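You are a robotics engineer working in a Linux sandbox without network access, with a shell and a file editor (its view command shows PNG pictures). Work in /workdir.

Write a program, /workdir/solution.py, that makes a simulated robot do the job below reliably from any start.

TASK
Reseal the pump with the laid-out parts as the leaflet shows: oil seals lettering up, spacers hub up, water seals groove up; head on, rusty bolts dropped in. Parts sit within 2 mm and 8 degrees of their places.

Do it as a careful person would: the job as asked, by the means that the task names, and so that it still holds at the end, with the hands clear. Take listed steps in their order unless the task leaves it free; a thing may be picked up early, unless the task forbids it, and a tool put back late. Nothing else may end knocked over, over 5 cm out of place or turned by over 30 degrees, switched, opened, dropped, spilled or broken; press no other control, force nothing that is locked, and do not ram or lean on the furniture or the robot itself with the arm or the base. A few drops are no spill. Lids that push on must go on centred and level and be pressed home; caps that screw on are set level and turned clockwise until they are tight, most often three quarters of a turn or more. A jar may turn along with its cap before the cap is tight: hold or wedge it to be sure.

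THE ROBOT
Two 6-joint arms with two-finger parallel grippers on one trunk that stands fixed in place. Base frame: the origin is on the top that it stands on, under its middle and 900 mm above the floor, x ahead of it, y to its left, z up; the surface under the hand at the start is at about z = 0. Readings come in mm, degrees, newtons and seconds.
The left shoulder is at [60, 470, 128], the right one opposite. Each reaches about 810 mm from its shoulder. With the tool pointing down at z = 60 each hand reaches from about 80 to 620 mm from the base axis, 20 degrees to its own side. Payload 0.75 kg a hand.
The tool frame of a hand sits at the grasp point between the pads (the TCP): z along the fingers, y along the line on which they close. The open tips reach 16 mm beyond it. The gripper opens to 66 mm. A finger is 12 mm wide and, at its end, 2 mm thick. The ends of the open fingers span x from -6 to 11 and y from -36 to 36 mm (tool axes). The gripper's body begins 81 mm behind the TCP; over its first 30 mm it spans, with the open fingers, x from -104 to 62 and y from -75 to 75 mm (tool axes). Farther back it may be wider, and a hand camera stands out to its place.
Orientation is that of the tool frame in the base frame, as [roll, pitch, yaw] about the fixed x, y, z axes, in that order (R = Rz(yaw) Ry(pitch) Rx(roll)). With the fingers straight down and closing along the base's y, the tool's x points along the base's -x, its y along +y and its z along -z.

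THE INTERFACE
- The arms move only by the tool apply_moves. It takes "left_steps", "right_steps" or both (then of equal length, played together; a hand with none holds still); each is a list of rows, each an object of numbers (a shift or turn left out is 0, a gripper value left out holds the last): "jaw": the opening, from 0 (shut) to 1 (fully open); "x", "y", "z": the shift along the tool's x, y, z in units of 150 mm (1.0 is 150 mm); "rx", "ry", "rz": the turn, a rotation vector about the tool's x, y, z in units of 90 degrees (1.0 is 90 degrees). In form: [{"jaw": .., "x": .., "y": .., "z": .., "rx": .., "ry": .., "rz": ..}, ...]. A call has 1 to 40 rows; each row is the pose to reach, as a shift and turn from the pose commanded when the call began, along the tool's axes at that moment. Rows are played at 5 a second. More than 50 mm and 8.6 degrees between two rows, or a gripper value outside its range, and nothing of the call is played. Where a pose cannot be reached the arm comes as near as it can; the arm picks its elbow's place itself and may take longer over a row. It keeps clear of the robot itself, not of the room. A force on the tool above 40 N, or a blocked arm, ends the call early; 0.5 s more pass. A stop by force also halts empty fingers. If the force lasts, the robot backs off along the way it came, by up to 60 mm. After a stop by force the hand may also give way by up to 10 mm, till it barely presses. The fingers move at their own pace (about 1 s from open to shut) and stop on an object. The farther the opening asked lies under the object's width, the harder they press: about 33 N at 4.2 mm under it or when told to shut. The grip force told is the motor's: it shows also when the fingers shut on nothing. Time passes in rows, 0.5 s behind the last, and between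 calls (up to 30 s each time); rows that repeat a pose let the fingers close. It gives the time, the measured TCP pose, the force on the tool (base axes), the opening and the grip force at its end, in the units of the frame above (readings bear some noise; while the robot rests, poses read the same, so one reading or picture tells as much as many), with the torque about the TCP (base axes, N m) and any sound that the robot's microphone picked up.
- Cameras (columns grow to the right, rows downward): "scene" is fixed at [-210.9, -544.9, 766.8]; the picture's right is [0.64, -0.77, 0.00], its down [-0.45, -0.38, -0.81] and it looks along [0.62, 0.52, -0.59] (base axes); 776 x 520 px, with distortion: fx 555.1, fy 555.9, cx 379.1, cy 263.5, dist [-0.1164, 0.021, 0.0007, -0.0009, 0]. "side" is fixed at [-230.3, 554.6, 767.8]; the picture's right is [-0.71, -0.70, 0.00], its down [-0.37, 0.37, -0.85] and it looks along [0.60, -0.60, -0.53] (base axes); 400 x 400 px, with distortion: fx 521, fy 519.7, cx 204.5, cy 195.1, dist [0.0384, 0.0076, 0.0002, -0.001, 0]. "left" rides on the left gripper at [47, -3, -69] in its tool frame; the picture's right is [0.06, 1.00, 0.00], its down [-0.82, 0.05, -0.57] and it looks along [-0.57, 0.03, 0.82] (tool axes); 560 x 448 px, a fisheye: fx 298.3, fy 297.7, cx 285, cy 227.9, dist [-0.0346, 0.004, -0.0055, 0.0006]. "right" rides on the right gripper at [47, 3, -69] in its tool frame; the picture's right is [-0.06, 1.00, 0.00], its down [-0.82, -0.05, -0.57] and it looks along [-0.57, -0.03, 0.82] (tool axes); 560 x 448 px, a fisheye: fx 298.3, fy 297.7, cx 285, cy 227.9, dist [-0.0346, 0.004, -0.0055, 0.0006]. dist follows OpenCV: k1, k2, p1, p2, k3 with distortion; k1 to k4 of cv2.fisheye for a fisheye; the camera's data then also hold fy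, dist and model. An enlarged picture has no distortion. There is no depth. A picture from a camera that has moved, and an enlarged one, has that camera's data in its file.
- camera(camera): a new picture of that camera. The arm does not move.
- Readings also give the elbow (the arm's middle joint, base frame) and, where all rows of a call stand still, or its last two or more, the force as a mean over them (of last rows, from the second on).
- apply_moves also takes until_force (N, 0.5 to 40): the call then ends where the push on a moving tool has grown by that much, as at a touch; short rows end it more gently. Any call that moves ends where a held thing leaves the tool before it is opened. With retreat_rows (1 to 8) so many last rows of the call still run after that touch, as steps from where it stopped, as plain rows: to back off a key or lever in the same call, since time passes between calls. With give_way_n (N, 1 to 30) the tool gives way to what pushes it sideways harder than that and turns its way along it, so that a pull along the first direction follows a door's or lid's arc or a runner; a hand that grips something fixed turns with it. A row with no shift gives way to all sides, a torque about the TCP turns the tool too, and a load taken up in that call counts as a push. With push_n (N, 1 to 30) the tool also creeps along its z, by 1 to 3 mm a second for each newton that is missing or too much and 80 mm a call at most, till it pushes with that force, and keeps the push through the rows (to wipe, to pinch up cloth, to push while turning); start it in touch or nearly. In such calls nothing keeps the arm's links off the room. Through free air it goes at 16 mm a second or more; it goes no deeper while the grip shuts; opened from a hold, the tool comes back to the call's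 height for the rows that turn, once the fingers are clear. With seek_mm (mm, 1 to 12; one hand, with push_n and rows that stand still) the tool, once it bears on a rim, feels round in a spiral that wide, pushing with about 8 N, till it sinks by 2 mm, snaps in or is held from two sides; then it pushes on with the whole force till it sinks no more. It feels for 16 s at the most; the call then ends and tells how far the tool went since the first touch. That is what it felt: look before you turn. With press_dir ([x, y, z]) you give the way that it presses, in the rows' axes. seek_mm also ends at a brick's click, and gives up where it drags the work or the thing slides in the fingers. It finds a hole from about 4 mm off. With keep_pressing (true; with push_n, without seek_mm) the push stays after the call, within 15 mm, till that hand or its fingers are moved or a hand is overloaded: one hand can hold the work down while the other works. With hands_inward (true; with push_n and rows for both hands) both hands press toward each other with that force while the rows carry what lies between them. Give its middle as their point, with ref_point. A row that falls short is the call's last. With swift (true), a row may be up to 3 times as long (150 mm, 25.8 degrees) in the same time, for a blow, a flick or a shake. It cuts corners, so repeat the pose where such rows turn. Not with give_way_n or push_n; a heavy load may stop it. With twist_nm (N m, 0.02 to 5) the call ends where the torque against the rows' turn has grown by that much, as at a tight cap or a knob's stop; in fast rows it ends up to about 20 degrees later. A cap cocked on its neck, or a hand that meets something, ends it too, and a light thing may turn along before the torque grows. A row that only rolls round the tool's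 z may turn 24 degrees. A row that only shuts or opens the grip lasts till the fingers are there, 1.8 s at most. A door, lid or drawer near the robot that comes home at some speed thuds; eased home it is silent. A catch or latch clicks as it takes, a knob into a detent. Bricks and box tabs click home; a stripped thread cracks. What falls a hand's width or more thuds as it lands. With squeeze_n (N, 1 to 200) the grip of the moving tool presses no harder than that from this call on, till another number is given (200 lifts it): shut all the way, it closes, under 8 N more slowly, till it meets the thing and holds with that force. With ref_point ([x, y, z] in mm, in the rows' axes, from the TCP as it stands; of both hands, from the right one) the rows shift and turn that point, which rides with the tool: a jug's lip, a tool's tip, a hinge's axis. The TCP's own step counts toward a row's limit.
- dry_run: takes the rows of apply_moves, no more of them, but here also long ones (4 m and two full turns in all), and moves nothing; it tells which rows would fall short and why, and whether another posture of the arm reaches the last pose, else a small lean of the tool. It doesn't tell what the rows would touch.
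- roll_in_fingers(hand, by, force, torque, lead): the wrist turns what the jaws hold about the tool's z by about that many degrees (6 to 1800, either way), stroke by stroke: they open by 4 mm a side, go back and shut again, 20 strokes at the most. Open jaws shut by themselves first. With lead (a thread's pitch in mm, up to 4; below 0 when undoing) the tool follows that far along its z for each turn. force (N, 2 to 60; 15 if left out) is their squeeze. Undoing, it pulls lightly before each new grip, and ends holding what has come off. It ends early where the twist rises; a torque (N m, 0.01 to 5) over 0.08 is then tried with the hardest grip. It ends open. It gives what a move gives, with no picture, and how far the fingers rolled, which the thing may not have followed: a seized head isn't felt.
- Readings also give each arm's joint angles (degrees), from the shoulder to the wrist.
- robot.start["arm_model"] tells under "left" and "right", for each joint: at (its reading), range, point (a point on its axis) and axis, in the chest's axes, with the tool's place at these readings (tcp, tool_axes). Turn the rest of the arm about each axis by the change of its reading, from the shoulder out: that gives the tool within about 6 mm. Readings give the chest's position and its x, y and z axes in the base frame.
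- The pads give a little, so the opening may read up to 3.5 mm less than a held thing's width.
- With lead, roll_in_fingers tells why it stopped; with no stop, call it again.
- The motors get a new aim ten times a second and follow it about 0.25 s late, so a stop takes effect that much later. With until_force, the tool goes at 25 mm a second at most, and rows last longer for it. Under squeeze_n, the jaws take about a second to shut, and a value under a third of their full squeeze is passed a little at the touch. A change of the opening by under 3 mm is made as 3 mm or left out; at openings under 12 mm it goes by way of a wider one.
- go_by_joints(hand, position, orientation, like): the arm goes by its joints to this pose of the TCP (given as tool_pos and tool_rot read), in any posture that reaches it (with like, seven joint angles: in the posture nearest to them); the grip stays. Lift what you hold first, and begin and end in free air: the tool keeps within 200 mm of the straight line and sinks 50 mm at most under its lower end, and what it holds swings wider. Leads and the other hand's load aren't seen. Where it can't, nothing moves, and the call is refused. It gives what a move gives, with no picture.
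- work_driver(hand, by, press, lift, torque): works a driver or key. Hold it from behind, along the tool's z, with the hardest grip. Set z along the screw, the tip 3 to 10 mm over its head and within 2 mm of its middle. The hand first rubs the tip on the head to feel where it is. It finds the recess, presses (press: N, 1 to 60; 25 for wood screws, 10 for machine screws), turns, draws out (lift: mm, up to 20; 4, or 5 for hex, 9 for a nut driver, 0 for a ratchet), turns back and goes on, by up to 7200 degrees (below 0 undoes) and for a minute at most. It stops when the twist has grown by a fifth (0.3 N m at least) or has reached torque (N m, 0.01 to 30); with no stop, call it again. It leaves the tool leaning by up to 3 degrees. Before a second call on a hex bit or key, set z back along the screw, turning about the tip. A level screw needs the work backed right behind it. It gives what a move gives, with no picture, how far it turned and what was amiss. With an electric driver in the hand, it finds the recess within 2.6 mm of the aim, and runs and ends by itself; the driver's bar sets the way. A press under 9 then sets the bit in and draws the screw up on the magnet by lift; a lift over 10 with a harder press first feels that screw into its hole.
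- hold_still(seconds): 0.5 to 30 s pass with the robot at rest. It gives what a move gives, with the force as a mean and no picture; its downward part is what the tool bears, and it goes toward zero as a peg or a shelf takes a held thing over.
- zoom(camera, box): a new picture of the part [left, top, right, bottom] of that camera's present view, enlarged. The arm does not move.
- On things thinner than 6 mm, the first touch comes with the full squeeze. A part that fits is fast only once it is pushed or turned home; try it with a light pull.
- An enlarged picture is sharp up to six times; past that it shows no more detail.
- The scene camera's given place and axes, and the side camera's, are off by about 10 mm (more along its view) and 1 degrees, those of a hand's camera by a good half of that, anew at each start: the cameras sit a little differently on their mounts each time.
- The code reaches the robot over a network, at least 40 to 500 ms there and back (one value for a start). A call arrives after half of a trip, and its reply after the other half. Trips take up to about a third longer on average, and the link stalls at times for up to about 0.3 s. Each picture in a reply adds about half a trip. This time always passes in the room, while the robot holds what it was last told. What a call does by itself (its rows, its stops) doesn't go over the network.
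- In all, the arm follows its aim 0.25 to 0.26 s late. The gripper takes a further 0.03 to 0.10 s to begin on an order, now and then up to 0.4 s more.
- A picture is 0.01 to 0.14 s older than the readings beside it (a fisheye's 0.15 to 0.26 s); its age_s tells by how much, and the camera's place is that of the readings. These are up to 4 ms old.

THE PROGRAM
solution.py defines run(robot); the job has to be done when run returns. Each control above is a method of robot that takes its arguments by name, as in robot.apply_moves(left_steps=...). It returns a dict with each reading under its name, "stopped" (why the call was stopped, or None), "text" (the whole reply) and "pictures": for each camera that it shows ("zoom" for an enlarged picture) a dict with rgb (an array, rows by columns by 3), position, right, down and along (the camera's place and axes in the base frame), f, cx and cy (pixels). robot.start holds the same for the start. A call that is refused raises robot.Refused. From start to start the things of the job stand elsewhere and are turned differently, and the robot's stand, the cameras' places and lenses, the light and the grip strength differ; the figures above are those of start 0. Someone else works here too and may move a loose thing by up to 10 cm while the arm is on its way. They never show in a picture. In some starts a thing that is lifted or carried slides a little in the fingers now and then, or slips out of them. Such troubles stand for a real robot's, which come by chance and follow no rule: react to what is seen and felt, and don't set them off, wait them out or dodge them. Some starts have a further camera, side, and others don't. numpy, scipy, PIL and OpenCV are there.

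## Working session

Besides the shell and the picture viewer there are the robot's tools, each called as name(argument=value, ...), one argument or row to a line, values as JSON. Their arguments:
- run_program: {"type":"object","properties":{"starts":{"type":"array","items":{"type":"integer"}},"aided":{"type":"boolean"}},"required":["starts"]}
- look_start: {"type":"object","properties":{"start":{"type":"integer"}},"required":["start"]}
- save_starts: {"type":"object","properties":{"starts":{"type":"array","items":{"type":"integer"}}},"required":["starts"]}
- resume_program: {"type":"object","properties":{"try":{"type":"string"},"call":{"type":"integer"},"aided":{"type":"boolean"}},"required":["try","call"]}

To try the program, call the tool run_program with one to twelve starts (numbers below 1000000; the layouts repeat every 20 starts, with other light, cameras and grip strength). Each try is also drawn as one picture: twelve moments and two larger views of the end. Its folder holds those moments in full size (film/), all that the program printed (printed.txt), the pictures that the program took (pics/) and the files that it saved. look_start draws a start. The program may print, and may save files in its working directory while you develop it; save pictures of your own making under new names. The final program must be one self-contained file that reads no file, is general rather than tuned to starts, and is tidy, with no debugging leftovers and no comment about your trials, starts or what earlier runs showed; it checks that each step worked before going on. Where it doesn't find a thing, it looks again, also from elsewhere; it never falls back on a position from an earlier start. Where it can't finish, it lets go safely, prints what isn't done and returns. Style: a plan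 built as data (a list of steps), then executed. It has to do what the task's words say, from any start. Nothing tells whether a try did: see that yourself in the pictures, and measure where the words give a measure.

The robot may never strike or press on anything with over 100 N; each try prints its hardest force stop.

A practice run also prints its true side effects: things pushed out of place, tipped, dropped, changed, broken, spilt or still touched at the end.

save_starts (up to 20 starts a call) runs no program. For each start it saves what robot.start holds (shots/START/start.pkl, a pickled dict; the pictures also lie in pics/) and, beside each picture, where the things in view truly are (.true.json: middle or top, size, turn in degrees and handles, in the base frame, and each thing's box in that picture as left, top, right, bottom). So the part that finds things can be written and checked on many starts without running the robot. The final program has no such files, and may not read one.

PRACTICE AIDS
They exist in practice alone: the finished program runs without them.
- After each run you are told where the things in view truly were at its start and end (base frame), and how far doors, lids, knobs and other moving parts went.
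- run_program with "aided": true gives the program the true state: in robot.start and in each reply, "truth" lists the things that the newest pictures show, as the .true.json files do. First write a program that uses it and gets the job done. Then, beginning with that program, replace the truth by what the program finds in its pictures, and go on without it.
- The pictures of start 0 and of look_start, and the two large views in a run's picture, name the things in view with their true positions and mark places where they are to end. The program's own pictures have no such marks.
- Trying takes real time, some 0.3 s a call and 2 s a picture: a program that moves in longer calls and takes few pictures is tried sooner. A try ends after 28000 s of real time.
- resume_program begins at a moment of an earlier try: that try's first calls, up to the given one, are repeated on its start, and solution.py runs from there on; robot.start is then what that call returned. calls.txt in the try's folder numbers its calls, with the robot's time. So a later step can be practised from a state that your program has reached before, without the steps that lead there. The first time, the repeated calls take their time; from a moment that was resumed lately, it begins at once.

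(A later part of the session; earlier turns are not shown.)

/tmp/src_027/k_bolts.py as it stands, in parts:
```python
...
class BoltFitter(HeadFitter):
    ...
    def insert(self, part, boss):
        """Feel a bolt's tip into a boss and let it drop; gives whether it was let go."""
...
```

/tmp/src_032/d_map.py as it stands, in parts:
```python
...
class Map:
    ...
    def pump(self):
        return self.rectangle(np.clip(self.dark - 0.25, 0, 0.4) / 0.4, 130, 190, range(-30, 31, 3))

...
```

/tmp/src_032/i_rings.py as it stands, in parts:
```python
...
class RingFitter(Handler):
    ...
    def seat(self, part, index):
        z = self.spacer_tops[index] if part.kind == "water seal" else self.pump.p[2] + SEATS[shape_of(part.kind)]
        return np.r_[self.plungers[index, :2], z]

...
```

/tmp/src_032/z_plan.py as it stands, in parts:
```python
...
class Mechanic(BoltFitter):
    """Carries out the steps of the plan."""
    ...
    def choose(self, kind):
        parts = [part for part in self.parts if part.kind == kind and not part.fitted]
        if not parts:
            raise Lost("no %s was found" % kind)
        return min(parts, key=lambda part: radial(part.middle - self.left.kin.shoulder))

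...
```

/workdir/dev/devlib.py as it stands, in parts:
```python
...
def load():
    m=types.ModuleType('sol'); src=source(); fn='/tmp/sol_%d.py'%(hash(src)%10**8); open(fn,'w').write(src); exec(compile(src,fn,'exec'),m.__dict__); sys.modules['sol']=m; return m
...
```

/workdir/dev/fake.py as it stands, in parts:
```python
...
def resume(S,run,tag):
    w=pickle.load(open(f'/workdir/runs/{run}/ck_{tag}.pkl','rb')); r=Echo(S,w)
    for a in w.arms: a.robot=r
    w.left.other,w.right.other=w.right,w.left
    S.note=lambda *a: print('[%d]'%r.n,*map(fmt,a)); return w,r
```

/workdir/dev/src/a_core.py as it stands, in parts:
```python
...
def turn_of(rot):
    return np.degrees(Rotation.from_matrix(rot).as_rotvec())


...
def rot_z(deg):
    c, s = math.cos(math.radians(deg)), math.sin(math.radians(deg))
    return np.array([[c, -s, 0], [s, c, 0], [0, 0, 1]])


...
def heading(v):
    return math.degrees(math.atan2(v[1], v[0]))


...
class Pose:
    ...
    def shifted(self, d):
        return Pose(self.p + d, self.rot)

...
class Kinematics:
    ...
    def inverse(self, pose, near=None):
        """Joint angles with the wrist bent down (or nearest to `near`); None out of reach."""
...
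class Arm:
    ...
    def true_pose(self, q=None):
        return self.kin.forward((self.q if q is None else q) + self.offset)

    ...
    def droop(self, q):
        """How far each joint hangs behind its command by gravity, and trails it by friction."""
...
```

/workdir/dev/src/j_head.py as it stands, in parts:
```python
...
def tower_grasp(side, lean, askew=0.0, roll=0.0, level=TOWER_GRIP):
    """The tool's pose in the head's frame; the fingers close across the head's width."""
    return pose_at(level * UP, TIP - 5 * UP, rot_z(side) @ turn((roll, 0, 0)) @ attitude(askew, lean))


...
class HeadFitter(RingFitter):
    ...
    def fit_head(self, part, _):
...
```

```bash
cd /workdir; cat > /tmp/sm.py <<'EOF'
import sys; sys.path.insert(0,'/workdir/dev')
from fake import *
S=load()
for run in ('031_start50','031_start51'):
    w,r=resume(S,run,'w'); r.held=26
    r.out0=r.out
    class F:
        def __init__(s,*a,**k): s.pose=a[2]; s.share=0.9
        def share_of(s,k): return 1.
    S.Fit=F
    class P: pass
    def zoom(s,*a):
        p=P(); p.tool=s.true_pose(); return p
    S.Arm.zoom=zoom
    S.Mechanic.find_head=lambda s,part,arms=None: True
    lh=S.Mechanic.land_head
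    def land(s,part,seat):
        r.floor=seat.p[2]+7.6+32.5; t=time.process_time(); lh(s,part,seat); r.floor=None; raise SystemExit
    S.Mechanic.land_head=land
    S.see_held_head=lambda p,h: F(0,0,p.tool@h)
    try: w.fit_head(w.choose('head'),None)
    except SystemExit: pass
    S.Mechanic.land_head=lh
EOF
python /tmp/sm.py 2>&1 | cut -c1-170 | head -70
```

```text
[0] RESULT head [ 135.55 -241.56  -83.15] [-0.03 -0.   87.05]
[0] hop right 38 40 -110 [ 43.95  46.01  54.64 -12.92  64.19  41.36]
[6] round tower [ 0.48 -0.04 -0.59]
[8] took head right 26 [ 0.45 -0.04 -0.68] 0.10 838.60
[9] lifted 26.73 [ 43.81  47.58  46.1  -11.43  72.44  39.44] [1.00 -0.60 -0.50] 26
[10] lifted 38.68 [ 43.81  47.92  43.13 -11.04  75.15  38.83] [1.00 -0.60 -0.50] 26
[13] swung [139.91  34.03  37.73] [ 83.95  47.91  43.16  -7.61 103.12 146.51] [1.00 -0.60 -0.50] 26
[14] set down -20.18 [ 83.95  50.49  49.92  -7.2   95.65 147.63] [1.00 -0.60 -0.50] 26 838.60
[17] RESULT head [-248.64 -131.91  -83.3 ] [-0.02 -0.02 16.9 ]
[19] seat [0. 0. 0.] [0. 0. 0.] 0.90 [1.00 1.00 1.00 1.00 1.00]
[23] round tower [2.35 0.65 5.71]
[26] took head left 26 [-0.49  0.29  5.7 ] 0.00 838.60
[27] head in hand [0. 0. 0.] [0. 0. 0.] 0.90 26 838.60
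[27] over pump 0 0 [ 1.63  0.47 36.2 ] [0.43 0.71 0.04] [11.50 -8.60 0.60]
[30] aligned [ 0.78 -0.36 30.39] 838.60
[31] came to [-1.58 -0.33 13.23] 838.60
[31] head in hand [ 0.  0. -0.] [0. 0. 0.] 0.90 26 838.60
[31] over pump 0 0 [-1.58 -0.33 13.23] [ 0.72  0.51 -0.19] [11.50 -8.60 0.60]
[34] aligned [ 0.77  0.31 30.45] 838.60
[35] came to [-1.59  0.33 13.23] 838.60
[35] head in hand [ 0. -0. -0.] [0. 0. 0.] 0.90 26 838.60
[35] over pump 0 0 [-1.59  0.33 13.23] [0.46 0.78 0.18] [11.50 -8.60 0.60]
[38] aligned [ 0.78 -0.32 30.39] 838.60
[39] came to [-1.58 -0.29 13.23] 838.60
[39] head in hand [ 0.  0. -0.] [0. 0. 0.] 0.90 26 838.60
[39] over pump 1.60 0 [-1.58 -0.29 13.23] [ 0.73  0.51 -0.19] [11.50 -8.60 0.60]
[42] aligned [ 0.77  0.31 30.45] 838.60
[43] came to [-1.59  0.33 13.23] 838.60
[43] head in hand [0. 0. 0.] [0. 0. 0.] 0.90 26 838.60
[43] over pump -1.60 0 [-1.59  0.33 13.23] [0.46 0.78 0.18] [11.50 -8.60 0.60]
[46] aligned [ 0.78 -0.32 30.39] 838.60
[47] came to [-1.58 -0.29 13.23] 838.60
[47] head in hand [ 0. -0. -0.] [0. 0. 0.] 0.90 26 838.60
[47] over pump 0 1.30 [-1.58 -0.29 13.23] [ 0.73  0.51 -0.19] [11.50 -8.60 0.60]
[50] aligned [ 0.77  0.31 30.45] 838.60
[51] came to [-1.59  0.33 13.23] 838.60
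[51] head in hand [0. 0. 0.] [0. 0. 0.] 0.90 26 838.60
[51] over pump 0 -1.30 [-1.59  0.33 13.23] [0.46 0.78 0.18] [11.50 -8.60 0.60]
[54] aligned [ 0.78 -0.32 30.39] 838.60
[55] came to [-1.58 -0.29 13.23] 838.60
[55] head in hand [ 0. -0.  0.] [0. 0. 0.] 0.90 26 838.60
[55] over pump 3 0 [-1.58 -0.29 13.23] [ 0.73  0.51 -0.19] [11.50 -8.60 0.60]
[58] aligned [ 0.77  0.31 30.45] 838.60
[59] came to [-1.59  0.33 13.23] 838.60
[59] head in hand [-0. -0.  0.] [0. 0. 0.] 0.90 26 838.60
[59] over pump -3 0 [-1.59  0.33 13.23] [0.46 0.78 0.18] [11.50 -8.60 0.60]
[62] aligned [ 0.78 -0.32 30.39] 838.60
[63] came to [-1.58 -0.29 13.23] 838.60
[0] RESULT head [ 173.75 -205.32  -83.53] [ -0.19   0.02 -12.11]
[0] hop right 26 20 -50 [ 36.03  51.59  58.96  53.76  36.78 -89.77]
[6] round tower [-1.8   0.01 -1.26]
[9] took head right 26 [ 0.16 -0.21 -1.34] 0.10 864.90
[10] lifted 11.69 [ 35.89  53.17  52.47  46.86  41.16 -82.52] [2.20 0.50 -0.20] 26
[11] lifted 22.22 [ 35.89  53.87  48.76  43.78  43.58 -78.96] [2.20 0.50 -0.20] 26
[13] swung [507.41 106.18  20.44] [ 56.03  53.88  48.81 -24.43  28.43  11.88] [2.20 0.50 -0.20] 26
[14] set down -30.86 [ 56.03  57.39  50.93 -27.15  25.09  14.7 ] [2.20 0.50 -0.20] 26 864.90
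[17] RESULT head [ 112.99 -110.95  -83.8 ] [ -0.19  -0.03 -42.04]
[17] hop left 26 -36 70 [ 49.27  44.74  59.72 -28.94  69.97  96.06]
[22] round tower [2.27 0.76 3.37]
[25] took head left 26 [0.4  0.42 3.32] 0.10 864.90
[26] lifted 15.11 [ 49.13  46.69  53.46 -27.58  75.07  93.24] [11.60 -6.80 -0.20] 26
[27] lifted 27.31 [ 49.13  46.91  50.55 -26.85  77.45  92.06] [11.60 -6.80 -0.20] 26
[29] swung [148.16  -3.54  27.58] [ 85.27  46.9   50.59 -14.34 105.2  156.29] [11.60 -6.80 -0.20] 26
[30] set down -19.07 [ 85.27  49.8   54.52 -13.74 100.15 157.61] [11.60 -6.80 -0.20] 26 864.90
[33] RESULT head [-244.26 -209.52  -83.26] [-0.19  0.02 -7.81]
[35] seat [0. 0. 0.] [0. 0. 0.] 0.90 [1.00 1.00 1.00 1.00 1.00]
[41] round tower [ 3.79 -0.45  5.17]
[44] took head left 26 [ 0.73 -0.05  5.15] 0.10 864.90
[45] head in hand [ 0. -0.  0.] [0. 0. 0.] 0.90 26 864.90
[45] over pump 0 0 [-4.77 -0.84 45.71] [-0.26  0.09 -0.  ] [11.60 -6.80 -0.20]
```

```bash
cd /workdir; cat > /tmp/sm2.py <<'EOF'
import sys; sys.path.insert(0,'/workdir/dev')
from fake import *
S=load(); from sol import *
w,r=resume(S,'031_start50','w'); r.held=26
part=w.choose('head'); g=tower_grasp(-90,-5,level=37.5); a=w.left
w.go(a,w.pump.shifted(8*UP)@g,44); part.hold=g.inv()
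play=a.play
def p2(poses,jaws,**k):
    for p in poses:
        q=a.kin.inverse(p,a.q); t=a.true_pose(q-a.droop(q)[0])@part.hold; print((t.p-w.pump.p)@rot_z(heading(w.pump.p-a.kin.shoulder)),turn_of(w.pump.rot.T@t.rot))
    return play(poses,jaws,**k)
print(a.q,(a.true_pose()@part.hold).p-w.pump.p)
a.play=p2; a.rub(part.hold.p,w.pump.p+3*UP,1.3,4)
EOF
python /tmp/sm2.py; cp dev/exp11.py solution.py; rm -rf /tmp/src_033; cp -r dev/src /tmp/src_033
```

```text
[ 41.8   17.85  83.71   4.66  74.65 -46.64] [ 0.2  -0.96  4.26]
[ 1.95  0.23 -1.88] [0.81 0.49 0.46]
[ 3.01  0.46 -2.27] [0.71 0.33 0.91]
[ 4.07  0.7  -2.65] [0.61 0.17 1.36]
[ 1.09  0.59 -2.73] [1.07 0.69 1.32]
[-0.51  0.53 -2.76] [1.32 0.96 1.3 ]
[-2.11  0.47 -2.78] [1.56 1.23 1.27]
[-3.71  0.41 -2.79] [1.81 1.51 1.25]
[-5.31  0.36 -2.79] [2.06 1.78 1.23]
[-2.33  0.46 -2.79] [1.6  1.27 1.27]
[-0.73  0.52 -2.77] [1.35 1.   1.29]
[ 0.87  0.58 -2.74] [1.1  0.72 1.32]
[ 2.47  0.64 -2.7 ] [0.86 0.45 1.34]
[ 4.07  0.7  -2.65] [0.61 0.17 1.36]
[ 1.09  0.59 -2.73] [1.07 0.69 1.32]
[-0.51  0.53 -2.76] [1.32 0.96 1.3 ]
[-2.11  0.47 -2.78] [1.56 1.23 1.27]
[-3.71  0.41 -2.79] [1.81 1.51 1.25]
[-5.31  0.36 -2.79] [2.06 1.78 1.23]
[-2.59  0.45 -2.79] [1.64 1.32 1.27]
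[-1.26  0.5  -2.77] [1.43 1.09 1.29]
[ 0.07  0.55 -2.75] [1.23 0.86 1.31]
[ 0.07  0.55 -2.75] [1.23 0.86 1.31]
[ 0.07  0.55 -2.75] [1.23 0.86 1.31]
```

run_program(
  starts=[41,50,42,34,35,36,56,28,23,53,48,51],
)

```text
start 41: the program ran to its end; ended at 1496 s after 755 calls; force stops 0; side effects: none; picture: runs/033_start41/film.png
truly, at the start (base frame, mm): oil seal middle [324.0, -214.0, 2.0], turned -2.0 degrees; oil seal middle [276.0, -209.0, 2.0], turned 106.0 degrees; oil seal middle [318.0, -80.0, 4.0], turned 34.0 degrees; clean brass spacer middle [543.0, -61.0, 4.0], turned -45.0 degrees; clean brass spacer middle [452.0, 40.0, 4.0], turned 134.0 degrees; scuffed brass spacer middle [463.0, -279.0, 4.0], turned 82.0 degrees; water seal middle [217.0, 67.0, 3.0], turned -147.0 degrees; water seal middle [390.0, -218.0, 3.0], turned 125.0 degrees; water seal middle [365.0, 61.0, 3.0], turned -22.0 degrees; brass pump head middle [561.0, 75.0, 24.0], turned 42.0 degrees; rusty bolt middle [475.0, -30.0, 4.0], turned 13.0 degrees; rusty bolt middle [322.0, 21.0, 4.0], turned -4.0 degrees; rusty bolt middle [285.0, -20.0, 4.0], turned -172.0 degrees; rusty bolt middle [227.0, 15.0, 4.0], turned -86.0 degrees; rusty bolt middle [319.0, -133.0, 4.0], turned -80.0 degrees; right pump plunger middle [390.0, 180.0, 84.0], slid to -3.5 (shut -4.0, open 4.0)
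truly, at the end (base frame, mm): oil seal middle [390.0, 240.0, 84.0], turned 67.0 degrees; oil seal middle [390.0, 210.0, 84.0], turned -146.0 degrees; oil seal middle [390.0, 180.0, 84.0], turned 137.0 degrees; clean brass spacer middle [390.0, 240.0, 91.0], turned -83.0 degrees; clean brass spacer middle [390.0, 210.0, 91.0], turned 97.0 degrees; scuffed brass spacer middle [390.0, 180.0, 91.0], turned -143.0 degrees; water seal middle [390.0, 180.0, 97.0], turned -138.0 degrees; water seal middle [390.0, 240.0, 97.0], turned -98.0 degrees; water seal middle [390.0, 210.0, 97.0], turned 26.0 degrees; brass pump head middle [390.0, 210.0, 106.0], turned -90.0 degrees; rusty bolt middle [367.0, 264.0, 92.0], turned 56.0 degrees; rusty bolt middle [412.0, 264.0, 92.0], turned -101.0 degrees; rusty bolt middle [367.0, 156.0, 92.0], turned 57.0 degrees; rusty bolt middle [412.0, 156.0, 92.0], turned -146.0 degrees; rusty bolt middle [368.0, 210.0, 92.0], turned 56.0 degrees; tiny o-ring middle [216.0, -423.0, 5.0], turned -78.0 degrees
truly, parts that move: right pump plunger slides from -4 (shut) to 4 (open) mm: -3.5 at the start, -4.2 to -3.5 on the way, -4.2 at the end; torn carton flap turns from 0 (shut) to 120 (open) degrees: -0 at the start, -0 to -0 on the way, -0 at the end; middle pump plunger slides from -4 (shut) to 4 (open) mm: 3.5 at the start, -4.2 to 3.5 on the way, -4.2 at the end; left pump plunger slides from -4 (shut) to 4 (open) mm: -0 at the start, -4.2 to -0 on the way, -4.2 at the end; pump hand wheel turns from 0 (shut) to 360 (open) degrees: 0 at the start, 0 to 0 on the way, 0 at the end
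................ calls 755 real 2517 cpu 77 rss 346

start 50: the program ran to its end; ended at 1565 s after 731 calls; force stops 0; side effects: none; picture: runs/033_start50/film.png
truly, at the start (base frame, mm): oil seal middle [329.0, -211.0, 2.0], turned -171.0 degrees; oil seal middle [478.0, 38.0, 2.0], turned 149.0 degrees; oil seal middle [273.0, -170.0, 2.0], turned 35.0 degrees; clean brass spacer middle [427.0, -85.0, 4.0], turned 97.0 degrees; clean brass spacer middle [329.0, -3.0, 4.0], turned 83.0 degrees; scuffed brass spacer middle [416.0, -9.0, 4.0], turned -29.0 degrees; water seal middle [216.0, 33.0, 3.0], turned -169.0 degrees; water seal middle [237.0, -273.0, 3.0], turned -116.0 degrees; water seal middle [387.0, -261.0, 3.0], turned 116.0 degrees; brass pump head middle [527.0, -82.0, 24.0], turned -2.0 degrees; rusty bolt middle [389.0, -128.0, 4.0], turned -8.0 degrees; rusty bolt middle [375.0, 39.0, 4.0], turned -2.0 degrees; rusty bolt middle [280.0, -48.0, 4.0], turned 178.0 degrees; rusty bolt middle [222.0, -35.0, 4.0], turned -93.0 degrees; rusty bolt middle [221.0, -144.0, 4.0], turned -75.0 degrees; right pump plunger middle [390.0, 130.0, 84.0], slid to -3.5 (shut -4.0, open 4.0)
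truly, at the end (base frame, mm): oil seal middle [390.0, 160.0, 84.0], turned -70.0 degrees; oil seal middle [390.0, 190.0, 84.0], turned -106.0 degrees; oil seal middle [390.0, 130.0, 84.0], turned 112.0 degrees; clean brass spacer middle [390.0, 190.0, 91.0], turned -173.0 degrees; clean brass spacer middle [390.0, 160.0, 91.0], turned 130.0 degrees; scuffed brass spacer middle [390.0, 130.0, 91.0], turned -68.0 degrees; water seal middle [390.0, 130.0, 97.0], turned 172.0 degrees; water seal middle [390.0, 160.0, 97.0], turned -12.0 degrees; water seal middle [390.0, 190.0, 97.0], turned -159.0 degrees; brass pump head middle [390.0, 160.0, 106.0], turned -90.0 degrees; rusty bolt middle [368.0, 160.0, 92.0], turned 56.0 degrees; rusty bolt middle [412.0, 214.0, 92.0], turned -146.0 degrees; rusty bolt middle [368.0, 106.0, 92.0], turned 56.0 degrees; rusty bolt middle [412.0, 106.0, 92.0], turned -94.0 degrees; rusty bolt middle [367.0, 214.0, 92.0], turned 34.0 degrees; tiny o-ring middle [229.0, -479.0, 5.0], turned -83.0 degrees
truly, parts that move: right pump plunger slides from -4 (shut) to 4 (open) mm: -3.5 at the start, -4.2 to -3.5 on the way, -4.2 at the end; torn carton flap turns from 0 (shut) to 120 (open) degrees: -0 at the start, -0 to -0 on the way, -0 at the end; left pump plunger slides from -4 (shut) to 4 (open) mm: -0 at the start, -4.2 to -0 on the way, -4.2 at the end; middle pump plunger slides from -4 (shut) to 4 (open) mm: 3.5 at the start, -4.2 to 3.5 on the way, -4.2 at the end
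................ calls 731 real 2577 cpu 83 rss 354

start 42: the program ran to its end; ended at 1590 s after 692 calls; force stops 2, the hardest at 47 N; side effects: none; picture: runs/033_start42/film.png
truly, at the start (base frame, mm): oil seal middle [329.0, -233.0, 2.0], turned -99.0 degrees; oil seal middle [224.0, -145.0, 2.0], turned 34.0 degrees; oil seal middle [358.0, -76.0, 4.0], turned 111.0 degrees; clean brass spacer middle [393.0, -234.0, 4.0], turned -95.0 degrees; clean brass spacer middle [407.0, 60.0, 4.0], turned 178.0 degrees; scuffed brass spacer middle [296.0, -141.0, 4.0], turned 29.0 degrees; water seal middle [226.0, -193.0, 3.0], turned 178.0 degrees; water seal middle [457.0, 82.0, 3.0], turned -98.0 degrees; water seal middle [363.0, 59.0, 3.0], turned -125.0 degrees; brass pump head middle [544.0, -20.0, 24.0], turned -31.0 degrees; rusty bolt middle [405.0, -74.0, 4.0], turned 22.0 degrees; rusty bolt middle [426.0, -1.0, 4.0], turned -31.0 degrees; rusty bolt middle [286.0, 24.0, 4.0], turned 158.0 degrees; rusty bolt middle [230.0, 16.0, 4.0], turned -96.0 degrees; rusty bolt middle [221.0, -60.0, 4.0], turned -89.0 degrees; right pump plunger middle [390.0, 180.0, 84.0], slid to -3.5 (shut -4.0, open 4.0)
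truly, at the end (base frame, mm): oil seal middle [390.0, 240.0, 84.0], turned 2.0 degrees; oil seal middle [390.0, 210.0, 84.0], turned 105.0 degrees; oil seal middle [390.0, 180.0, 84.0], turned -127.0 degrees; clean brass spacer middle [390.0, 240.0, 91.0], turned 38.0 degrees; clean brass spacer middle [390.0, 210.0, 91.0], turned -127.0 degrees; scuffed brass spacer middle [390.0, 180.0, 91.0], turned 128.0 degrees; water seal middle [390.0, 240.0, 97.0], turned -172.0 degrees; water seal middle [390.0, 210.0, 97.0], turned 160.0 degrees; water seal middle [390.0, 180.0, 97.0], turned -70.0 degrees; brass pump head middle [389.0, 211.0, 106.0], turned -90.0 degrees; rusty bolt middle [368.0, 210.0, 92.0], turned 57.0 degrees; rusty bolt middle [367.0, 264.0, 92.0], turned 56.0 degrees; rusty bolt middle [412.0, 265.0, 92.0], turned -146.0 degrees; rusty bolt middle [412.0, 156.0, 92.0], turned -101.0 degrees; rusty bolt middle [367.0, 156.0, 92.0], turned 79.0 degrees; tiny o-ring middle [228.0, -412.0, 5.0], turned -82.0 degrees
truly, parts that move: right pump plunger slides from -4 (shut) to 4 (open) mm: -3.5 at the start, -4.2 to -3.5 on the way, -4.2 at the end; pump hand wheel turns from 0 (shut) to 360 (open) degrees: 0 at the start, 0 to 0 on the way, 0 at the end; torn carton flap turns from 0 (shut) to 120 (open) degrees: -0 at the start, -0 to -0 on the way, -0 at the end; left pump plunger slides from -4 (shut) to 4 (open) mm: -0 at the start, -4.2 to -0 on the way, -4.2 at the end; middle pump plunger slides from -4 (shut) to 4 (open) mm: 3.5 at the start, -4.2 to 3.5 on the way, -4.2 at the end
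................ calls 692 real 2565 cpu 63 rss 347

start 34: the program ran to its end; ended at 1296 s after 593 calls; force stops 0; side effects: none; picture: runs/033_start34/film.png
truly, at the start (base frame, mm): oil seal middle [411.0, 182.0, 2.0], turned 56.0 degrees; oil seal middle [261.0, -119.0, 2.0], turned -174.0 degrees; oil seal middle [375.0, 43.0, 2.0], turned 27.0 degrees; clean brass spacer middle [533.0, -103.0, 4.0], turned 34.0 degrees; clean brass spacer middle [414.0, 129.0, 4.0], turned 133.0 degrees; scuffed brass spacer middle [561.0, -17.0, 4.0], turned -92.0 degrees; water seal middle [275.0, -162.0, 3.0], turned -40.0 degrees; water seal middle [223.0, -29.0, 3.0], turned 101.0 degrees; water seal middle [533.0, 112.0, 3.0], turned -82.0 degrees; brass pump head middle [543.0, 186.0, 24.0], turned -174.0 degrees; rusty bolt middle [510.0, 36.0, 4.0], turned 25.0 degrees; rusty bolt middle [480.0, 107.0, 4.0], turned 17.0 degrees; rusty bolt middle [271.0, 123.0, 4.0], turned 179.0 degrees; rusty bolt middle [227.0, 120.0, 4.0], turned -96.0 degrees; rusty bolt middle [217.0, 47.0, 4.0], turned -66.0 degrees; middle pump plunger middle [390.0, 310.0, 91.0], slid to 3.5 (shut -4.0, open 4.0)
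truly, at the end (base frame, mm): oil seal middle [390.0, 280.0, 84.0], turned -38.0 degrees; oil seal middle [390.0, 340.0, 84.0], turned -75.0 degrees; oil seal middle [390.0, 310.0, 84.0], turned 78.0 degrees; clean brass spacer middle [391.0, 340.0, 91.0], turned 143.0 degrees; clean brass spacer middle [390.0, 310.0, 91.0], turned 172.0 degrees; scuffed brass spacer middle [390.0, 280.0, 91.0], turned -98.0 degrees; water seal middle [390.0, 340.0, 97.0], turned 65.0 degrees; water seal middle [390.0, 280.0, 97.0], turned 105.0 degrees; water seal middle [390.0, 310.0, 97.0], turned -133.0 degrees; brass pump head middle [390.0, 309.0, 106.0], turned -90.0 degrees; rusty bolt middle [368.0, 309.0, 92.0], turned 34.0 degrees; rusty bolt middle [368.0, 364.0, 92.0], turned 77.0 degrees; rusty bolt middle [413.0, 363.0, 92.0], turned -79.0 degrees; rusty bolt middle [412.0, 255.0, 92.0], turned -124.0 degrees; rusty bolt middle [368.0, 256.0, 92.0], turned 81.0 degrees; valve plug middle [390.0, 339.0, 133.0], turned -90.0 degrees
truly, parts that move: middle pump plunger slides from -4 (shut) to 4 (open) mm: 3.5 at the start, -4.2 to 3.5 on the way, -4.2 at the end; left pump plunger slides from -4 (shut) to 4 (open) mm: -0 at the start, -4.2 to -0 on the way, -4.2 at the end; torn carton flap turns from 0 (shut) to 120 (open) degrees: -0 at the start, -0 to -0 on the way, -0 at the end; right pump plunger slides from -4 (shut) to 4 (open) mm: -3.5 at the start, -4.2 to -3.5 on the way, -4.2 at the end
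................ calls 593 real 2282 cpu 61 rss 346

start 35: the program ran to its end; ended at 1483 s after 718 calls; force stops 0; side effects: none; picture: runs/033_start35/film.png
truly, at the start (base frame, mm): oil seal middle [223.0, -113.0, 2.0], turned -62.0 degrees; oil seal middle [395.0, 8.0, 2.0], turned -83.0 degrees; oil seal middle [523.0, -62.0, 2.0], turned 7.0 degrees; clean brass spacer middle [288.0, -80.0, 6.0], turned -49.0 degrees; clean brass spacer middle [245.0, -161.0, 4.0], turned 160.0 degrees; scuffed brass spacer middle [388.0, 69.0, 4.0], turned -89.0 degrees; water seal middle [347.0, -79.0, 4.0], turned 169.0 degrees; water seal middle [539.0, 78.0, 3.0], turned 138.0 degrees; water seal middle [479.0, 94.0, 3.0], turned 81.0 degrees; brass pump head middle [534.0, 11.0, 24.0], turned -4.0 degrees; rusty bolt middle [396.0, -32.0, 4.0], turned 5.0 degrees; rusty bolt middle [310.0, 20.0, 4.0], turned -3.0 degrees; rusty bolt middle [276.0, -22.0, 4.0], turned -178.0 degrees; rusty bolt middle [260.0, 22.0, 4.0], turned -87.0 degrees; rusty bolt middle [212.0, 4.0, 4.0], turned -97.0 degrees; right pump plunger middle [390.0, 180.0, 84.0], slid to -3.5 (shut -4.0, open 4.0)
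truly, at the end (base frame, mm): oil seal middle [390.0, 210.0, 84.0], turned 9.0 degrees; oil seal middle [390.0, 240.0, 84.0], turned 58.0 degrees; clean brass spacer middle [390.0, 210.0, 91.0], turned -82.0 degrees; clean brass spacer middle [343.0, 102.0, 4.0], turned -144.0 degrees; scuffed brass spacer middle [390.0, 180.0, 91.0], turned -149.0 degrees; water seal middle [391.0, 237.0, 97.0], turned -146.0 degrees; water seal middle [390.0, 210.0, 97.0], turned -90.0 degrees; water seal middle [390.0, 180.0, 97.0], turned 42.0 degrees; brass pump head middle [534.0, 11.0, 24.0], turned -4.0 degrees; rusty bolt middle [396.0, -32.0, 4.0], turned 5.0 degrees; rusty bolt middle [310.0, 20.0, 4.0], turned -3.0 degrees; rusty bolt middle [276.0, -22.0, 4.0], turned -178.0 degrees; rusty bolt middle [260.0, 22.0, 4.0], turned -87.0 degrees; rusty bolt middle [212.0, 4.0, 4.0], turned -97.0 degrees; seal carrier middle [350.0, -400.0, 6.0], turned -70.0 degrees; tiny o-ring middle [208.0, -356.0, 5.0], turned -72.0 degrees
truly, parts that move: right pump plunger slides from -4 (shut) to 4 (open) mm: -3.5 at the start, -4.2 to -3.5 on the way, -4.2 at the end; torn carton flap turns from 0 (shut) to 120 (open) degrees: -0 at the start, -0 to -0 on the way, -0 at the end; pump hand wheel turns from 0 (shut) to 360 (open) degrees: 0 at the start, 0 to 0 on the way, 0 at the end; left pump plunger slides from -4 (shut) to 4 (open) mm: -0 at the start, -4.2 to -0 on the way, -4.2 at the end; middle pump plunger slides from -4 (shut) to 4 (open) mm: 3.5 at the start, -4.2 to 3.5 on the way, -4.2 at the end
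.....X..X calls 718 real 2154 cpu 121 rss 357

start 36: the program ran to its end; ended at 1321 s after 677 calls; force stops 4, the hardest at 43 N; side effects: none; picture: runs/033_start36/film.png
truly, at the start (base frame, mm): oil seal middle [437.0, -51.0, 2.0], turned -37.0 degrees; oil seal middle [513.0, 76.0, 2.0], turned -78.0 degrees; oil seal middle [217.0, -161.0, 2.0], turned -88.0 degrees; clean brass spacer middle [424.0, 70.0, 4.0], turned 20.0 degrees; clean brass spacer middle [342.0, -73.0, 6.0], turned 33.0 degrees; scuffed brass spacer middle [333.0, -248.0, 4.0], turned -93.0 degrees; water seal middle [474.0, 89.0, 3.0], turned -177.0 degrees; water seal middle [268.0, -159.0, 3.0], turned -65.0 degrees; water seal middle [369.0, 80.0, 3.0], turned -98.0 degrees; brass pump head middle [567.0, -40.0, 24.0], turned 170.0 degrees; rusty bolt middle [435.0, -15.0, 4.0], turned 1.0 degrees; rusty bolt middle [368.0, 11.0, 4.0], turned 4.0 degrees; rusty bolt middle [305.0, 19.0, 4.0], turned -178.0 degrees; rusty bolt middle [240.0, 20.0, 4.0], turned -75.0 degrees; rusty bolt middle [221.0, -52.0, 4.0], turned -94.0 degrees; middle pump plunger middle [390.0, 210.0, 91.0], slid to 3.5 (shut -4.0, open 4.0)
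truly, at the end (base frame, mm): oil seal middle [390.0, 210.0, 84.0], turned 34.0 degrees; oil seal middle [390.0, 180.0, 84.0], turned -128.0 degrees; oil seal middle [390.0, 240.0, 84.0], turned -10.0 degrees; clean brass spacer middle [390.0, 210.0, 91.0], turned 60.0 degrees; clean brass spacer middle [390.0, 240.0, 91.0], turned 104.0 degrees; scuffed brass spacer middle [390.0, 180.0, 91.0], turned 8.0 degrees; water seal middle [390.0, 210.0, 97.0], turned 101.0 degrees; water seal middle [390.0, 240.0, 97.0], turned 9.0 degrees; water seal middle [390.0, 180.0, 97.0], turned -156.0 degrees; brass pump head middle [390.0, 211.0, 106.0], turned -90.0 degrees; rusty bolt middle [368.0, 210.0, 92.0], turned 56.0 degrees; rusty bolt middle [367.0, 264.0, 92.0], turned 56.0 degrees; rusty bolt middle [412.0, 264.0, 92.0], turned -124.0 degrees; rusty bolt middle [412.0, 156.0, 92.0], turned -131.0 degrees; rusty bolt middle [368.0, 156.0, 92.0], turned 101.0 degrees; valve plug middle [390.0, 241.0, 133.0], turned -90.0 degrees
truly, parts that move: middle pump plunger slides from -4 (shut) to 4 (open) mm: 3.5 at the start, -4.2 to 3.5 on the way, -4.2 at the end; pump hand wheel turns from 0 (shut) to 360 (open) degrees: 0 at the start, 0 to 0 on the way, 0 at the end; torn carton flap turns from 0 (shut) to 120 (open) degrees: -0 at the start, -0 to -0 on the way, -0 at the end; left pump plunger slides from -4 (shut) to 4 (open) mm: -0 at the start, -4.2 to -0 on the way, -4.2 at the end; right pump plunger slides from -4 (shut) to 4 (open) mm: -3.5 at the start, -4.2 to -3.5 on the way, -4.2 at the end
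................ calls 677 real 2301 cpu 67 rss 347

start 56: the program ran to its end; ended at 1693 s after 863 calls; force stops 0; side effects: none; picture: runs/033_start56/film.png
truly, at the start (base frame, mm): oil seal middle [437.0, -51.0, 2.0], turned -37.0 degrees; oil seal middle [513.0, 76.0, 2.0], turned -78.0 degrees; oil seal middle [217.0, -161.0, 2.0], turned -88.0 degrees; clean brass spacer middle [424.0, 70.0, 4.0], turned 20.0 degrees; clean brass spacer middle [342.0, -73.0, 6.0], turned 33.0 degrees; scuffed brass spacer middle [333.0, -248.0, 4.0], turned -93.0 degrees; water seal middle [474.0, 89.0, 3.0], turned -177.0 degrees; water seal middle [268.0, -159.0, 3.0], turned -65.0 degrees; water seal middle [369.0, 80.0, 3.0], turned -98.0 degrees; brass pump head middle [567.0, -40.0, 24.0], turned 170.0 degrees; rusty bolt middle [435.0, -15.0, 4.0], turned 1.0 degrees; rusty bolt middle [368.0, 11.0, 4.0], turned 4.0 degrees; rusty bolt middle [305.0, 19.0, 4.0], turned -178.0 degrees; rusty bolt middle [240.0, 20.0, 4.0], turned -75.0 degrees; rusty bolt middle [221.0, -52.0, 4.0], turned -94.0 degrees; right pump plunger middle [390.0, 180.0, 84.0], slid to -3.5 (shut -4.0, open 4.0)
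truly, at the end (base frame, mm): oil seal middle [390.0, 210.0, 84.0], turned 36.0 degrees; oil seal middle [390.0, 180.0, 84.0], turned -132.0 degrees; clean brass spacer middle [390.0, 210.0, 91.0], turned 77.0 degrees; clean brass spacer middle [390.0, 240.0, 91.0], turned 94.0 degrees; scuffed brass spacer middle [195.0, -139.0, 4.0], turned 104.0 degrees; water seal middle [391.0, 177.0, 97.0], turned -41.0 degrees; water seal middle [391.0, 174.0, 102.0], turned 96.0 degrees; water seal middle [381.0, 158.0, 85.0], turned -143.0 degrees; brass pump head middle [567.0, -40.0, 24.0], turned 170.0 degrees; rusty bolt middle [435.0, -15.0, 4.0], turned 1.0 degrees; rusty bolt middle [368.0, 11.0, 4.0], turned 4.0 degrees; rusty bolt middle [305.0, 19.0, 4.0], turned -178.0 degrees; rusty bolt middle [240.0, 20.0, 4.0], turned -75.0 degrees; rusty bolt middle [221.0, -52.0, 4.0], turned -94.0 degrees; tiny o-ring middle [242.0, -463.0, 5.0], turned -80.0 degrees; white sorting tray middle [242.0, -463.0, 9.0], turned -80.0 degrees
truly, parts that move: right pump plunger slides from -4 (shut) to 4 (open) mm: -3.5 at the start, -4.2 to 2.6 on the way, -4.2 at the end; torn carton flap turns from 0 (shut) to 120 (open) degrees: -0 at the start, -0 to -0 on the way, -0 at the end; left pump plunger slides from -4 (shut) to 4 (open) mm: -0 at the start, -4.2 to -0 on the way, -4.2 at the end; middle pump plunger slides from -4 (shut) to 4 (open) mm: 3.5 at the start, -4.2 to 3.5 on the way, -4.2 at the end; pump hand wheel turns from 0 (shut) to 360 (open) degrees: 0 at the start, 0 to 0 on the way, 0 at the end
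...X..X calls 863 real 2559 cpu 126 rss 351

start 28: the program ran to its end; ended at 1525 s after 777 calls; force stops 1, the hardest at 40 N; side effects: none; picture: runs/033_start28/film.png
truly, at the start (base frame, mm): oil seal middle [471.0, 186.0, 2.0], turned 75.0 degrees; oil seal middle [554.0, 6.0, 2.0], turned -28.0 degrees; oil seal middle [399.0, -120.0, 2.0], turned -103.0 degrees; clean brass spacer middle [268.0, 127.0, 4.0], turned -87.0 degrees; clean brass spacer middle [401.0, 112.0, 4.0], turned 98.0 degrees; scuffed brass spacer middle [561.0, 195.0, 4.0], turned -43.0 degrees; water seal middle [311.0, -42.0, 3.0], turned -63.0 degrees; water seal middle [264.0, 55.0, 3.0], turned -101.0 degrees; water seal middle [344.0, -104.0, 3.0], turned 137.0 degrees; brass pump head middle [509.0, 113.0, 24.0], turned 2.0 degrees; rusty bolt middle [494.0, 25.0, 4.0], turned 12.0 degrees; rusty bolt middle [329.0, 116.0, 4.0], turned -2.0 degrees; rusty bolt middle [270.0, 90.0, 4.0], turned 180.0 degrees; rusty bolt middle [219.0, 115.0, 4.0], turned -93.0 degrees; rusty bolt middle [222.0, 24.0, 4.0], turned -100.0 degrees; press ram middle [550.0, -410.0, 208.0], slid to -0.0 (shut 0.0, open 50.0)
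truly, at the end (base frame, mm): oil seal middle [390.0, 280.0, 84.0], turned 125.0 degrees; oil seal middle [390.0, 310.0, 84.0], turned 35.0 degrees; oil seal middle [390.0, 340.0, 84.0], turned -37.0 degrees; clean brass spacer middle [390.0, 310.0, 91.0], turned -37.0 degrees; clean brass spacer middle [390.0, 340.0, 91.0], turned 143.0 degrees; scuffed brass spacer middle [390.0, 280.0, 91.0], turned -98.0 degrees; water seal middle [390.0, 310.0, 97.0], turned -94.0 degrees; water seal middle [390.0, 280.0, 97.0], turned -127.0 degrees; water seal middle [390.0, 340.0, 97.0], turned 173.0 degrees; brass pump head middle [390.0, 311.0, 106.0], turned -90.0 degrees; rusty bolt middle [368.0, 310.0, 92.0], turned 93.0 degrees; rusty bolt middle [367.0, 256.0, 92.0], turned 56.0 degrees; rusty bolt middle [413.0, 364.0, 92.0], turned -124.0 degrees; rusty bolt middle [412.0, 256.0, 92.0], turned -124.0 degrees; rusty bolt middle [368.0, 365.0, 92.0], turned 41.0 degrees; valve plug middle [390.0, 341.0, 133.0], turned -90.0 degrees
truly, parts that move: press ram slides from 0 (shut) to 50 (open) mm: -0 at the start, -0 to -0 on the way, -0 at the end; torn carton flap turns from 0 (shut) to 120 (open) degrees: -0 at the start, -0 to -0 on the way, -0 at the end; left pump plunger slides from -4 (shut) to 4 (open) mm: -0 at the start, -4.2 to -0 on the way, -4.2 at the end; right pump plunger slides from -4 (shut) to 4 (open) mm: -3.5 at the start, -4.2 to -3.5 on the way, -4.2 at the end; middle pump plunger slides from -4 (shut) to 4 (open) mm: 3.5 at the start, -4.2 to 3.5 on the way, -4.2 at the end
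................ calls 777 real 2675 cpu 82 rss 346

start 23: the program ran to its end; ended at 1507 s after 729 calls; force stops 0; side effects: none; picture: runs/033_start23/film.png
truly, at the start (base frame, mm): oil seal middle [325.0, -45.0, 3.0], turned 65.0 degrees; oil seal middle [214.0, 89.0, 2.0], turned -62.0 degrees; oil seal middle [220.0, -160.0, 2.0], turned 7.0 degrees; clean brass spacer middle [456.0, -284.0, 4.0], turned -76.0 degrees; clean brass spacer middle [538.0, -102.0, 4.0], turned 89.0 degrees; scuffed brass spacer middle [292.0, -221.0, 4.0], turned -155.0 degrees; water seal middle [464.0, -224.0, 3.0], turned 48.0 degrees; water seal middle [287.0, -157.0, 3.0], turned -109.0 degrees; water seal middle [377.0, 61.0, 3.0], turned 144.0 degrees; brass pump head middle [482.0, 50.0, 24.0], turned 30.0 degrees; rusty bolt middle [410.0, -44.0, 4.0], turned 8.0 degrees; rusty bolt middle [374.0, 16.0, 4.0], turned -17.0 degrees; rusty bolt middle [281.0, -3.0, 4.0], turned 165.0 degrees; rusty bolt middle [219.0, 20.0, 4.0], turned -90.0 degrees; rusty bolt middle [211.0, -37.0, 4.0], turned -93.0 degrees; right pump plunger middle [390.0, 180.0, 84.0], slid to -3.5 (shut -4.0, open 4.0)
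truly, at the end (base frame, mm): oil seal middle [390.0, 210.0, 84.0], turned 77.0 degrees; oil seal middle [390.0, 180.0, 84.0], turned -87.0 degrees; oil seal middle [390.0, 240.0, 84.0], turned 116.0 degrees; clean brass spacer middle [390.0, 240.0, 91.0], turned 68.0 degrees; clean brass spacer middle [390.0, 210.0, 91.0], turned -127.0 degrees; scuffed brass spacer middle [390.0, 180.0, 91.0], turned -52.0 degrees; water seal middle [390.0, 240.0, 97.0], turned -165.0 degrees; water seal middle [390.0, 210.0, 97.0], turned -3.0 degrees; water seal middle [390.0, 180.0, 97.0], turned -173.0 degrees; brass pump head middle [391.0, 211.0, 106.0], turned -90.0 degrees; rusty bolt middle [368.0, 210.0, 92.0], turned 34.0 degrees; rusty bolt middle [368.0, 264.0, 92.0], turned 79.0 degrees; rusty bolt middle [412.0, 265.0, 92.0], turned -101.0 degrees; rusty bolt middle [413.0, 156.0, 92.0], turned -125.0 degrees; rusty bolt middle [368.0, 157.0, 92.0], turned 78.0 degrees; tiny o-ring middle [247.0, -429.0, 5.0], turned -74.0 degrees
truly, parts that move: right pump plunger slides from -4 (shut) to 4 (open) mm: -3.5 at the start, -4.2 to -3.5 on the way, -4.2 at the end; torn carton flap turns from 0 (shut) to 120 (open) degrees: -0 at the start, -0 to -0 on the way, -0 at the end; pump hand wheel turns from 0 (shut) to 360 (open) degrees: 0 at the start, 0 to 0 on the way, 0 at the end; left pump plunger slides from -4 (shut) to 4 (open) mm: -0 at the start, -4.2 to -0 on the way, -4.2 at the end; middle pump plunger slides from -4 (shut) to 4 (open) mm: 3.5 at the start, -4.2 to 3.5 on the way, -4 at the end
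................ calls 729 real 2550 cpu 76 rss 347

start 53: the program ran to its end; ended at 1291 s after 652 calls; force stops 1, the hardest at 40 N; side effects: none; picture: runs/033_start53/film.png
truly, at the start (base frame, mm): oil seal middle [567.0, -70.0, 2.0], turned -6.0 degrees; oil seal middle [394.0, 20.0, 2.0], turned -160.0 degrees; oil seal middle [339.0, -121.0, 2.0], turned -172.0 degrees; clean brass spacer middle [270.0, 4.0, 6.0], turned -46.0 degrees; clean brass spacer middle [293.0, -144.0, 4.0], turned 55.0 degrees; scuffed brass spacer middle [441.0, 106.0, 4.0], turned -130.0 degrees; water seal middle [378.0, -243.0, 3.0], turned -102.0 degrees; water seal middle [229.0, -156.0, 3.0], turned 122.0 degrees; water seal middle [379.0, 123.0, 3.0], turned 109.0 degrees; brass pump head middle [554.0, 87.0, 24.0], turned 64.0 degrees; rusty bolt middle [458.0, 34.0, 4.0], turned -26.0 degrees; rusty bolt middle [361.0, 59.0, 4.0], turned -1.0 degrees; rusty bolt middle [302.0, 54.0, 4.0], turned 175.0 degrees; rusty bolt middle [231.0, 69.0, 4.0], turned -98.0 degrees; rusty bolt middle [218.0, 8.0, 4.0], turned -104.0 degrees; right pump plunger middle [390.0, 230.0, 84.0], slid to -3.5 (shut -4.0, open 4.0)
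truly, at the end (base frame, mm): oil seal middle [390.0, 290.0, 84.0], turned 72.0 degrees; oil seal middle [390.0, 230.0, 84.0], turned -158.0 degrees; oil seal middle [390.0, 260.0, 84.0], turned -61.0 degrees; clean brass spacer middle [390.0, 260.0, 91.0], turned -68.0 degrees; clean brass spacer middle [390.0, 290.0, 91.0], turned 166.0 degrees; scuffed brass spacer middle [390.0, 230.0, 91.0], turned -87.0 degrees; water seal middle [390.0, 290.0, 97.0], turned 37.0 degrees; water seal middle [390.0, 260.0, 97.0], turned -123.0 degrees; water seal middle [390.0, 230.0, 97.0], turned 169.0 degrees; brass pump head middle [389.0, 261.0, 106.0], turned -90.0 degrees; rusty bolt middle [368.0, 261.0, 92.0], turned 34.0 degrees; rusty bolt middle [367.0, 315.0, 92.0], turned 34.0 degrees; rusty bolt middle [412.0, 315.0, 92.0], turned -79.0 degrees; rusty bolt middle [412.0, 207.0, 92.0], turned -124.0 degrees; rusty bolt middle [367.0, 206.0, 92.0], turned 56.0 degrees; valve plug middle [389.0, 291.0, 133.0], turned -90.0 degrees
truly, parts that move: right pump plunger slides from -4 (shut) to 4 (open) mm: -3.5 at the start, -4.2 to -3.5 on the way, -4.2 at the end; left pump plunger slides from -4 (shut) to 4 (open) mm: -0 at the start, -4.2 to -0 on the way, -4.2 at the end; torn carton flap turns from 0 (shut) to 120 (open) degrees: -0 at the start, -0 to -0 on the way, -0 at the end; middle pump plunger slides from -4 (shut) to 4 (open) mm: 3.5 at the start, -4.2 to 3.5 on the way, -4.2 at the end
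................ calls 652 real 2034 cpu 65 rss 349

start 48: the program ran to its end; ended at 619 s after 293 calls; force stops 0; side effects: none; picture: runs/033_start48/film.png
truly, at the start (base frame, mm): oil seal middle [471.0, 186.0, 2.0], turned 75.0 degrees; oil seal middle [554.0, 6.0, 2.0], turned -28.0 degrees; oil seal middle [399.0, -120.0, 2.0], turned -103.0 degrees; clean brass spacer middle [268.0, 127.0, 4.0], turned -87.0 degrees; clean brass spacer middle [401.0, 112.0, 4.0], turned 98.0 degrees; scuffed brass spacer middle [561.0, 195.0, 4.0], turned -43.0 degrees; water seal middle [311.0, -42.0, 3.0], turned -63.0 degrees; water seal middle [264.0, 55.0, 3.0], turned -101.0 degrees; water seal middle [344.0, -104.0, 3.0], turned 137.0 degrees; brass pump head middle [509.0, 113.0, 24.0], turned 2.0 degrees; rusty bolt middle [494.0, 25.0, 4.0], turned 12.0 degrees; rusty bolt middle [329.0, 116.0, 4.0], turned -2.0 degrees; rusty bolt middle [270.0, 90.0, 4.0], turned 180.0 degrees; rusty bolt middle [219.0, 115.0, 4.0], turned -93.0 degrees; rusty bolt middle [222.0, 24.0, 4.0], turned -100.0 degrees; middle pump plunger middle [390.0, 310.0, 91.0], slid to 3.5 (shut -4.0, open 4.0)
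truly, at the end (base frame, mm): oil seal middle [390.0, 280.0, 84.0], turned 105.0 degrees; oil seal middle [615.0, 75.0, 2.0], turned -22.0 degrees; oil seal middle [390.0, 310.0, 84.0], turned -14.0 degrees; clean brass spacer middle [390.0, 310.0, 91.0], turned -37.0 degrees; clean brass spacer middle [390.0, 340.0, 86.0], turned 139.0 degrees; scuffed brass spacer middle [390.0, 280.0, 91.0], turned -104.0 degrees; water seal middle [311.0, -42.0, 3.0], turned -63.0 degrees; water seal middle [264.0, 55.0, 3.0], turned -101.0 degrees; water seal middle [344.0, -104.0, 3.0], turned 137.0 degrees; brass pump head middle [509.0, 113.0, 24.0], turned 2.0 degrees; rusty bolt middle [494.0, 25.0, 4.0], turned 12.0 degrees; rusty bolt middle [329.0, 116.0, 4.0], turned -2.0 degrees; rusty bolt middle [270.0, 90.0, 4.0], turned 180.0 degrees; rusty bolt middle [219.0, 115.0, 4.0], turned -93.0 degrees; rusty bolt middle [222.0, 24.0, 4.0], turned -100.0 degrees; left pump plunger middle [390.0, 340.0, 83.0], slid to -4.2 (shut -4.0, open 4.0)
truly, parts that move: middle pump plunger slides from -4 (shut) to 4 (open) mm: 3.5 at the start, -4.2 to 3.5 on the way, -4.2 at the end; left pump plunger slides from -4 (shut) to 4 (open) mm: -0 at the start, -4.2 to -0 on the way, -4.2 at the end; torn carton flap turns from 0 (shut) to 120 (open) degrees: -0 at the start, -0 to -0 on the way, -0 at the end; right pump plunger slides from -4 (shut) to 4 (open) mm: -3.5 at the start, -4.2 to -3.5 on the way, -4.2 at the end; press ram slides from 0 (shut) to 50 (open) mm: -0 at the start, -0 to -0 on the way, -0 at the end
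..X..X calls 293 real 1012 cpu 64 rss 347

start 51: the program ran to its end; ended at 1842 s after 756 calls; force stops 0; side effects: small o ring on the floor; small o ring was pushed out of place; small o ring was dropped, not set down; picture: runs/033_start51/film.png
truly, at the start (base frame, mm): oil seal middle [288.0, 89.0, 2.0], turned 20.0 degrees; oil seal middle [453.0, -220.0, 2.0], turned -148.0 degrees; oil seal middle [354.0, -275.0, 2.0], turned 6.0 degrees; clean brass spacer middle [468.0, 77.0, 4.0], turned -144.0 degrees; clean brass spacer middle [447.0, 23.0, 4.0], turned -171.0 degrees; scuffed brass spacer middle [431.0, -26.0, 4.0], turned -87.0 degrees; water seal middle [351.0, -25.0, 4.0], turned -98.0 degrees; water seal middle [304.0, -181.0, 3.0], turned -134.0 degrees; water seal middle [382.0, 74.0, 3.0], turned 27.0 degrees; brass pump head middle [562.0, 4.0, 24.0], turned 79.0 degrees; rusty bolt middle [472.0, -79.0, 4.0], turned 7.0 degrees; rusty bolt middle [370.0, 24.0, 4.0], turned 4.0 degrees; rusty bolt middle [284.0, 28.0, 4.0], turned 178.0 degrees; rusty bolt middle [220.0, 23.0, 4.0], turned -69.0 degrees; rusty bolt middle [225.0, -73.0, 4.0], turned -82.0 degrees; middle pump plunger middle [390.0, 210.0, 91.0], slid to 3.5 (shut -4.0, open 4.0)
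truly, at the end (base frame, mm): oil seal middle [390.0, 180.0, 84.0], turned 37.0 degrees; oil seal middle [390.0, 210.0, 84.0], turned -63.0 degrees; oil seal middle [390.0, 240.0, 84.0], turned 144.0 degrees; clean brass spacer middle [390.0, 210.0, 91.0], turned 143.0 degrees; clean brass spacer middle [390.0, 240.0, 91.0], turned 149.0 degrees; scuffed brass spacer middle [390.0, 180.0, 91.0], turned -23.0 degrees; water seal middle [390.0, 210.0, 97.0], turned -161.0 degrees; water seal middle [390.0, 240.0, 97.0], turned -35.0 degrees; water seal middle [390.0, 180.0, 97.0], turned -69.0 degrees; brass pump head middle [389.0, 211.0, 106.0], turned -90.0 degrees; rusty bolt middle [368.0, 210.0, 92.0], turned 49.0 degrees; rusty bolt middle [367.0, 156.0, 92.0], turned 79.0 degrees; rusty bolt middle [412.0, 265.0, 92.0], turned -122.0 degrees; rusty bolt middle [412.0, 156.0, 92.0], turned -101.0 degrees; rusty bolt middle [367.0, 265.0, 92.0], turned 56.0 degrees; tiny o-ring middle [213.0, -421.0, 5.0], turned -82.0 degrees
truly, parts that move: middle pump plunger slides from -4 (shut) to 4 (open) mm: 3.5 at the start, -4.2 to 4.2 on the way, -4.2 at the end; torn carton flap turns from 0 (shut) to 120 (open) degrees: -0 at the start, -0 to -0 on the way, -0 at the end; pump hand wheel turns from 0 (shut) to 360 (open) degrees: 0 at the start, 0 to 0 on the way, 0 at the end; left pump plunger slides from -4 (shut) to 4 (open) mm: -0 at the start, -4.2 to -0 on the way, -4.2 at the end; right pump plunger slides from -4 (shut) to 4 (open) mm: -3.5 at the start, -4.2 to -3.5 on the way, -4.2 at the end
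................ calls 756 real 2903 cpu 77 rss 347
```

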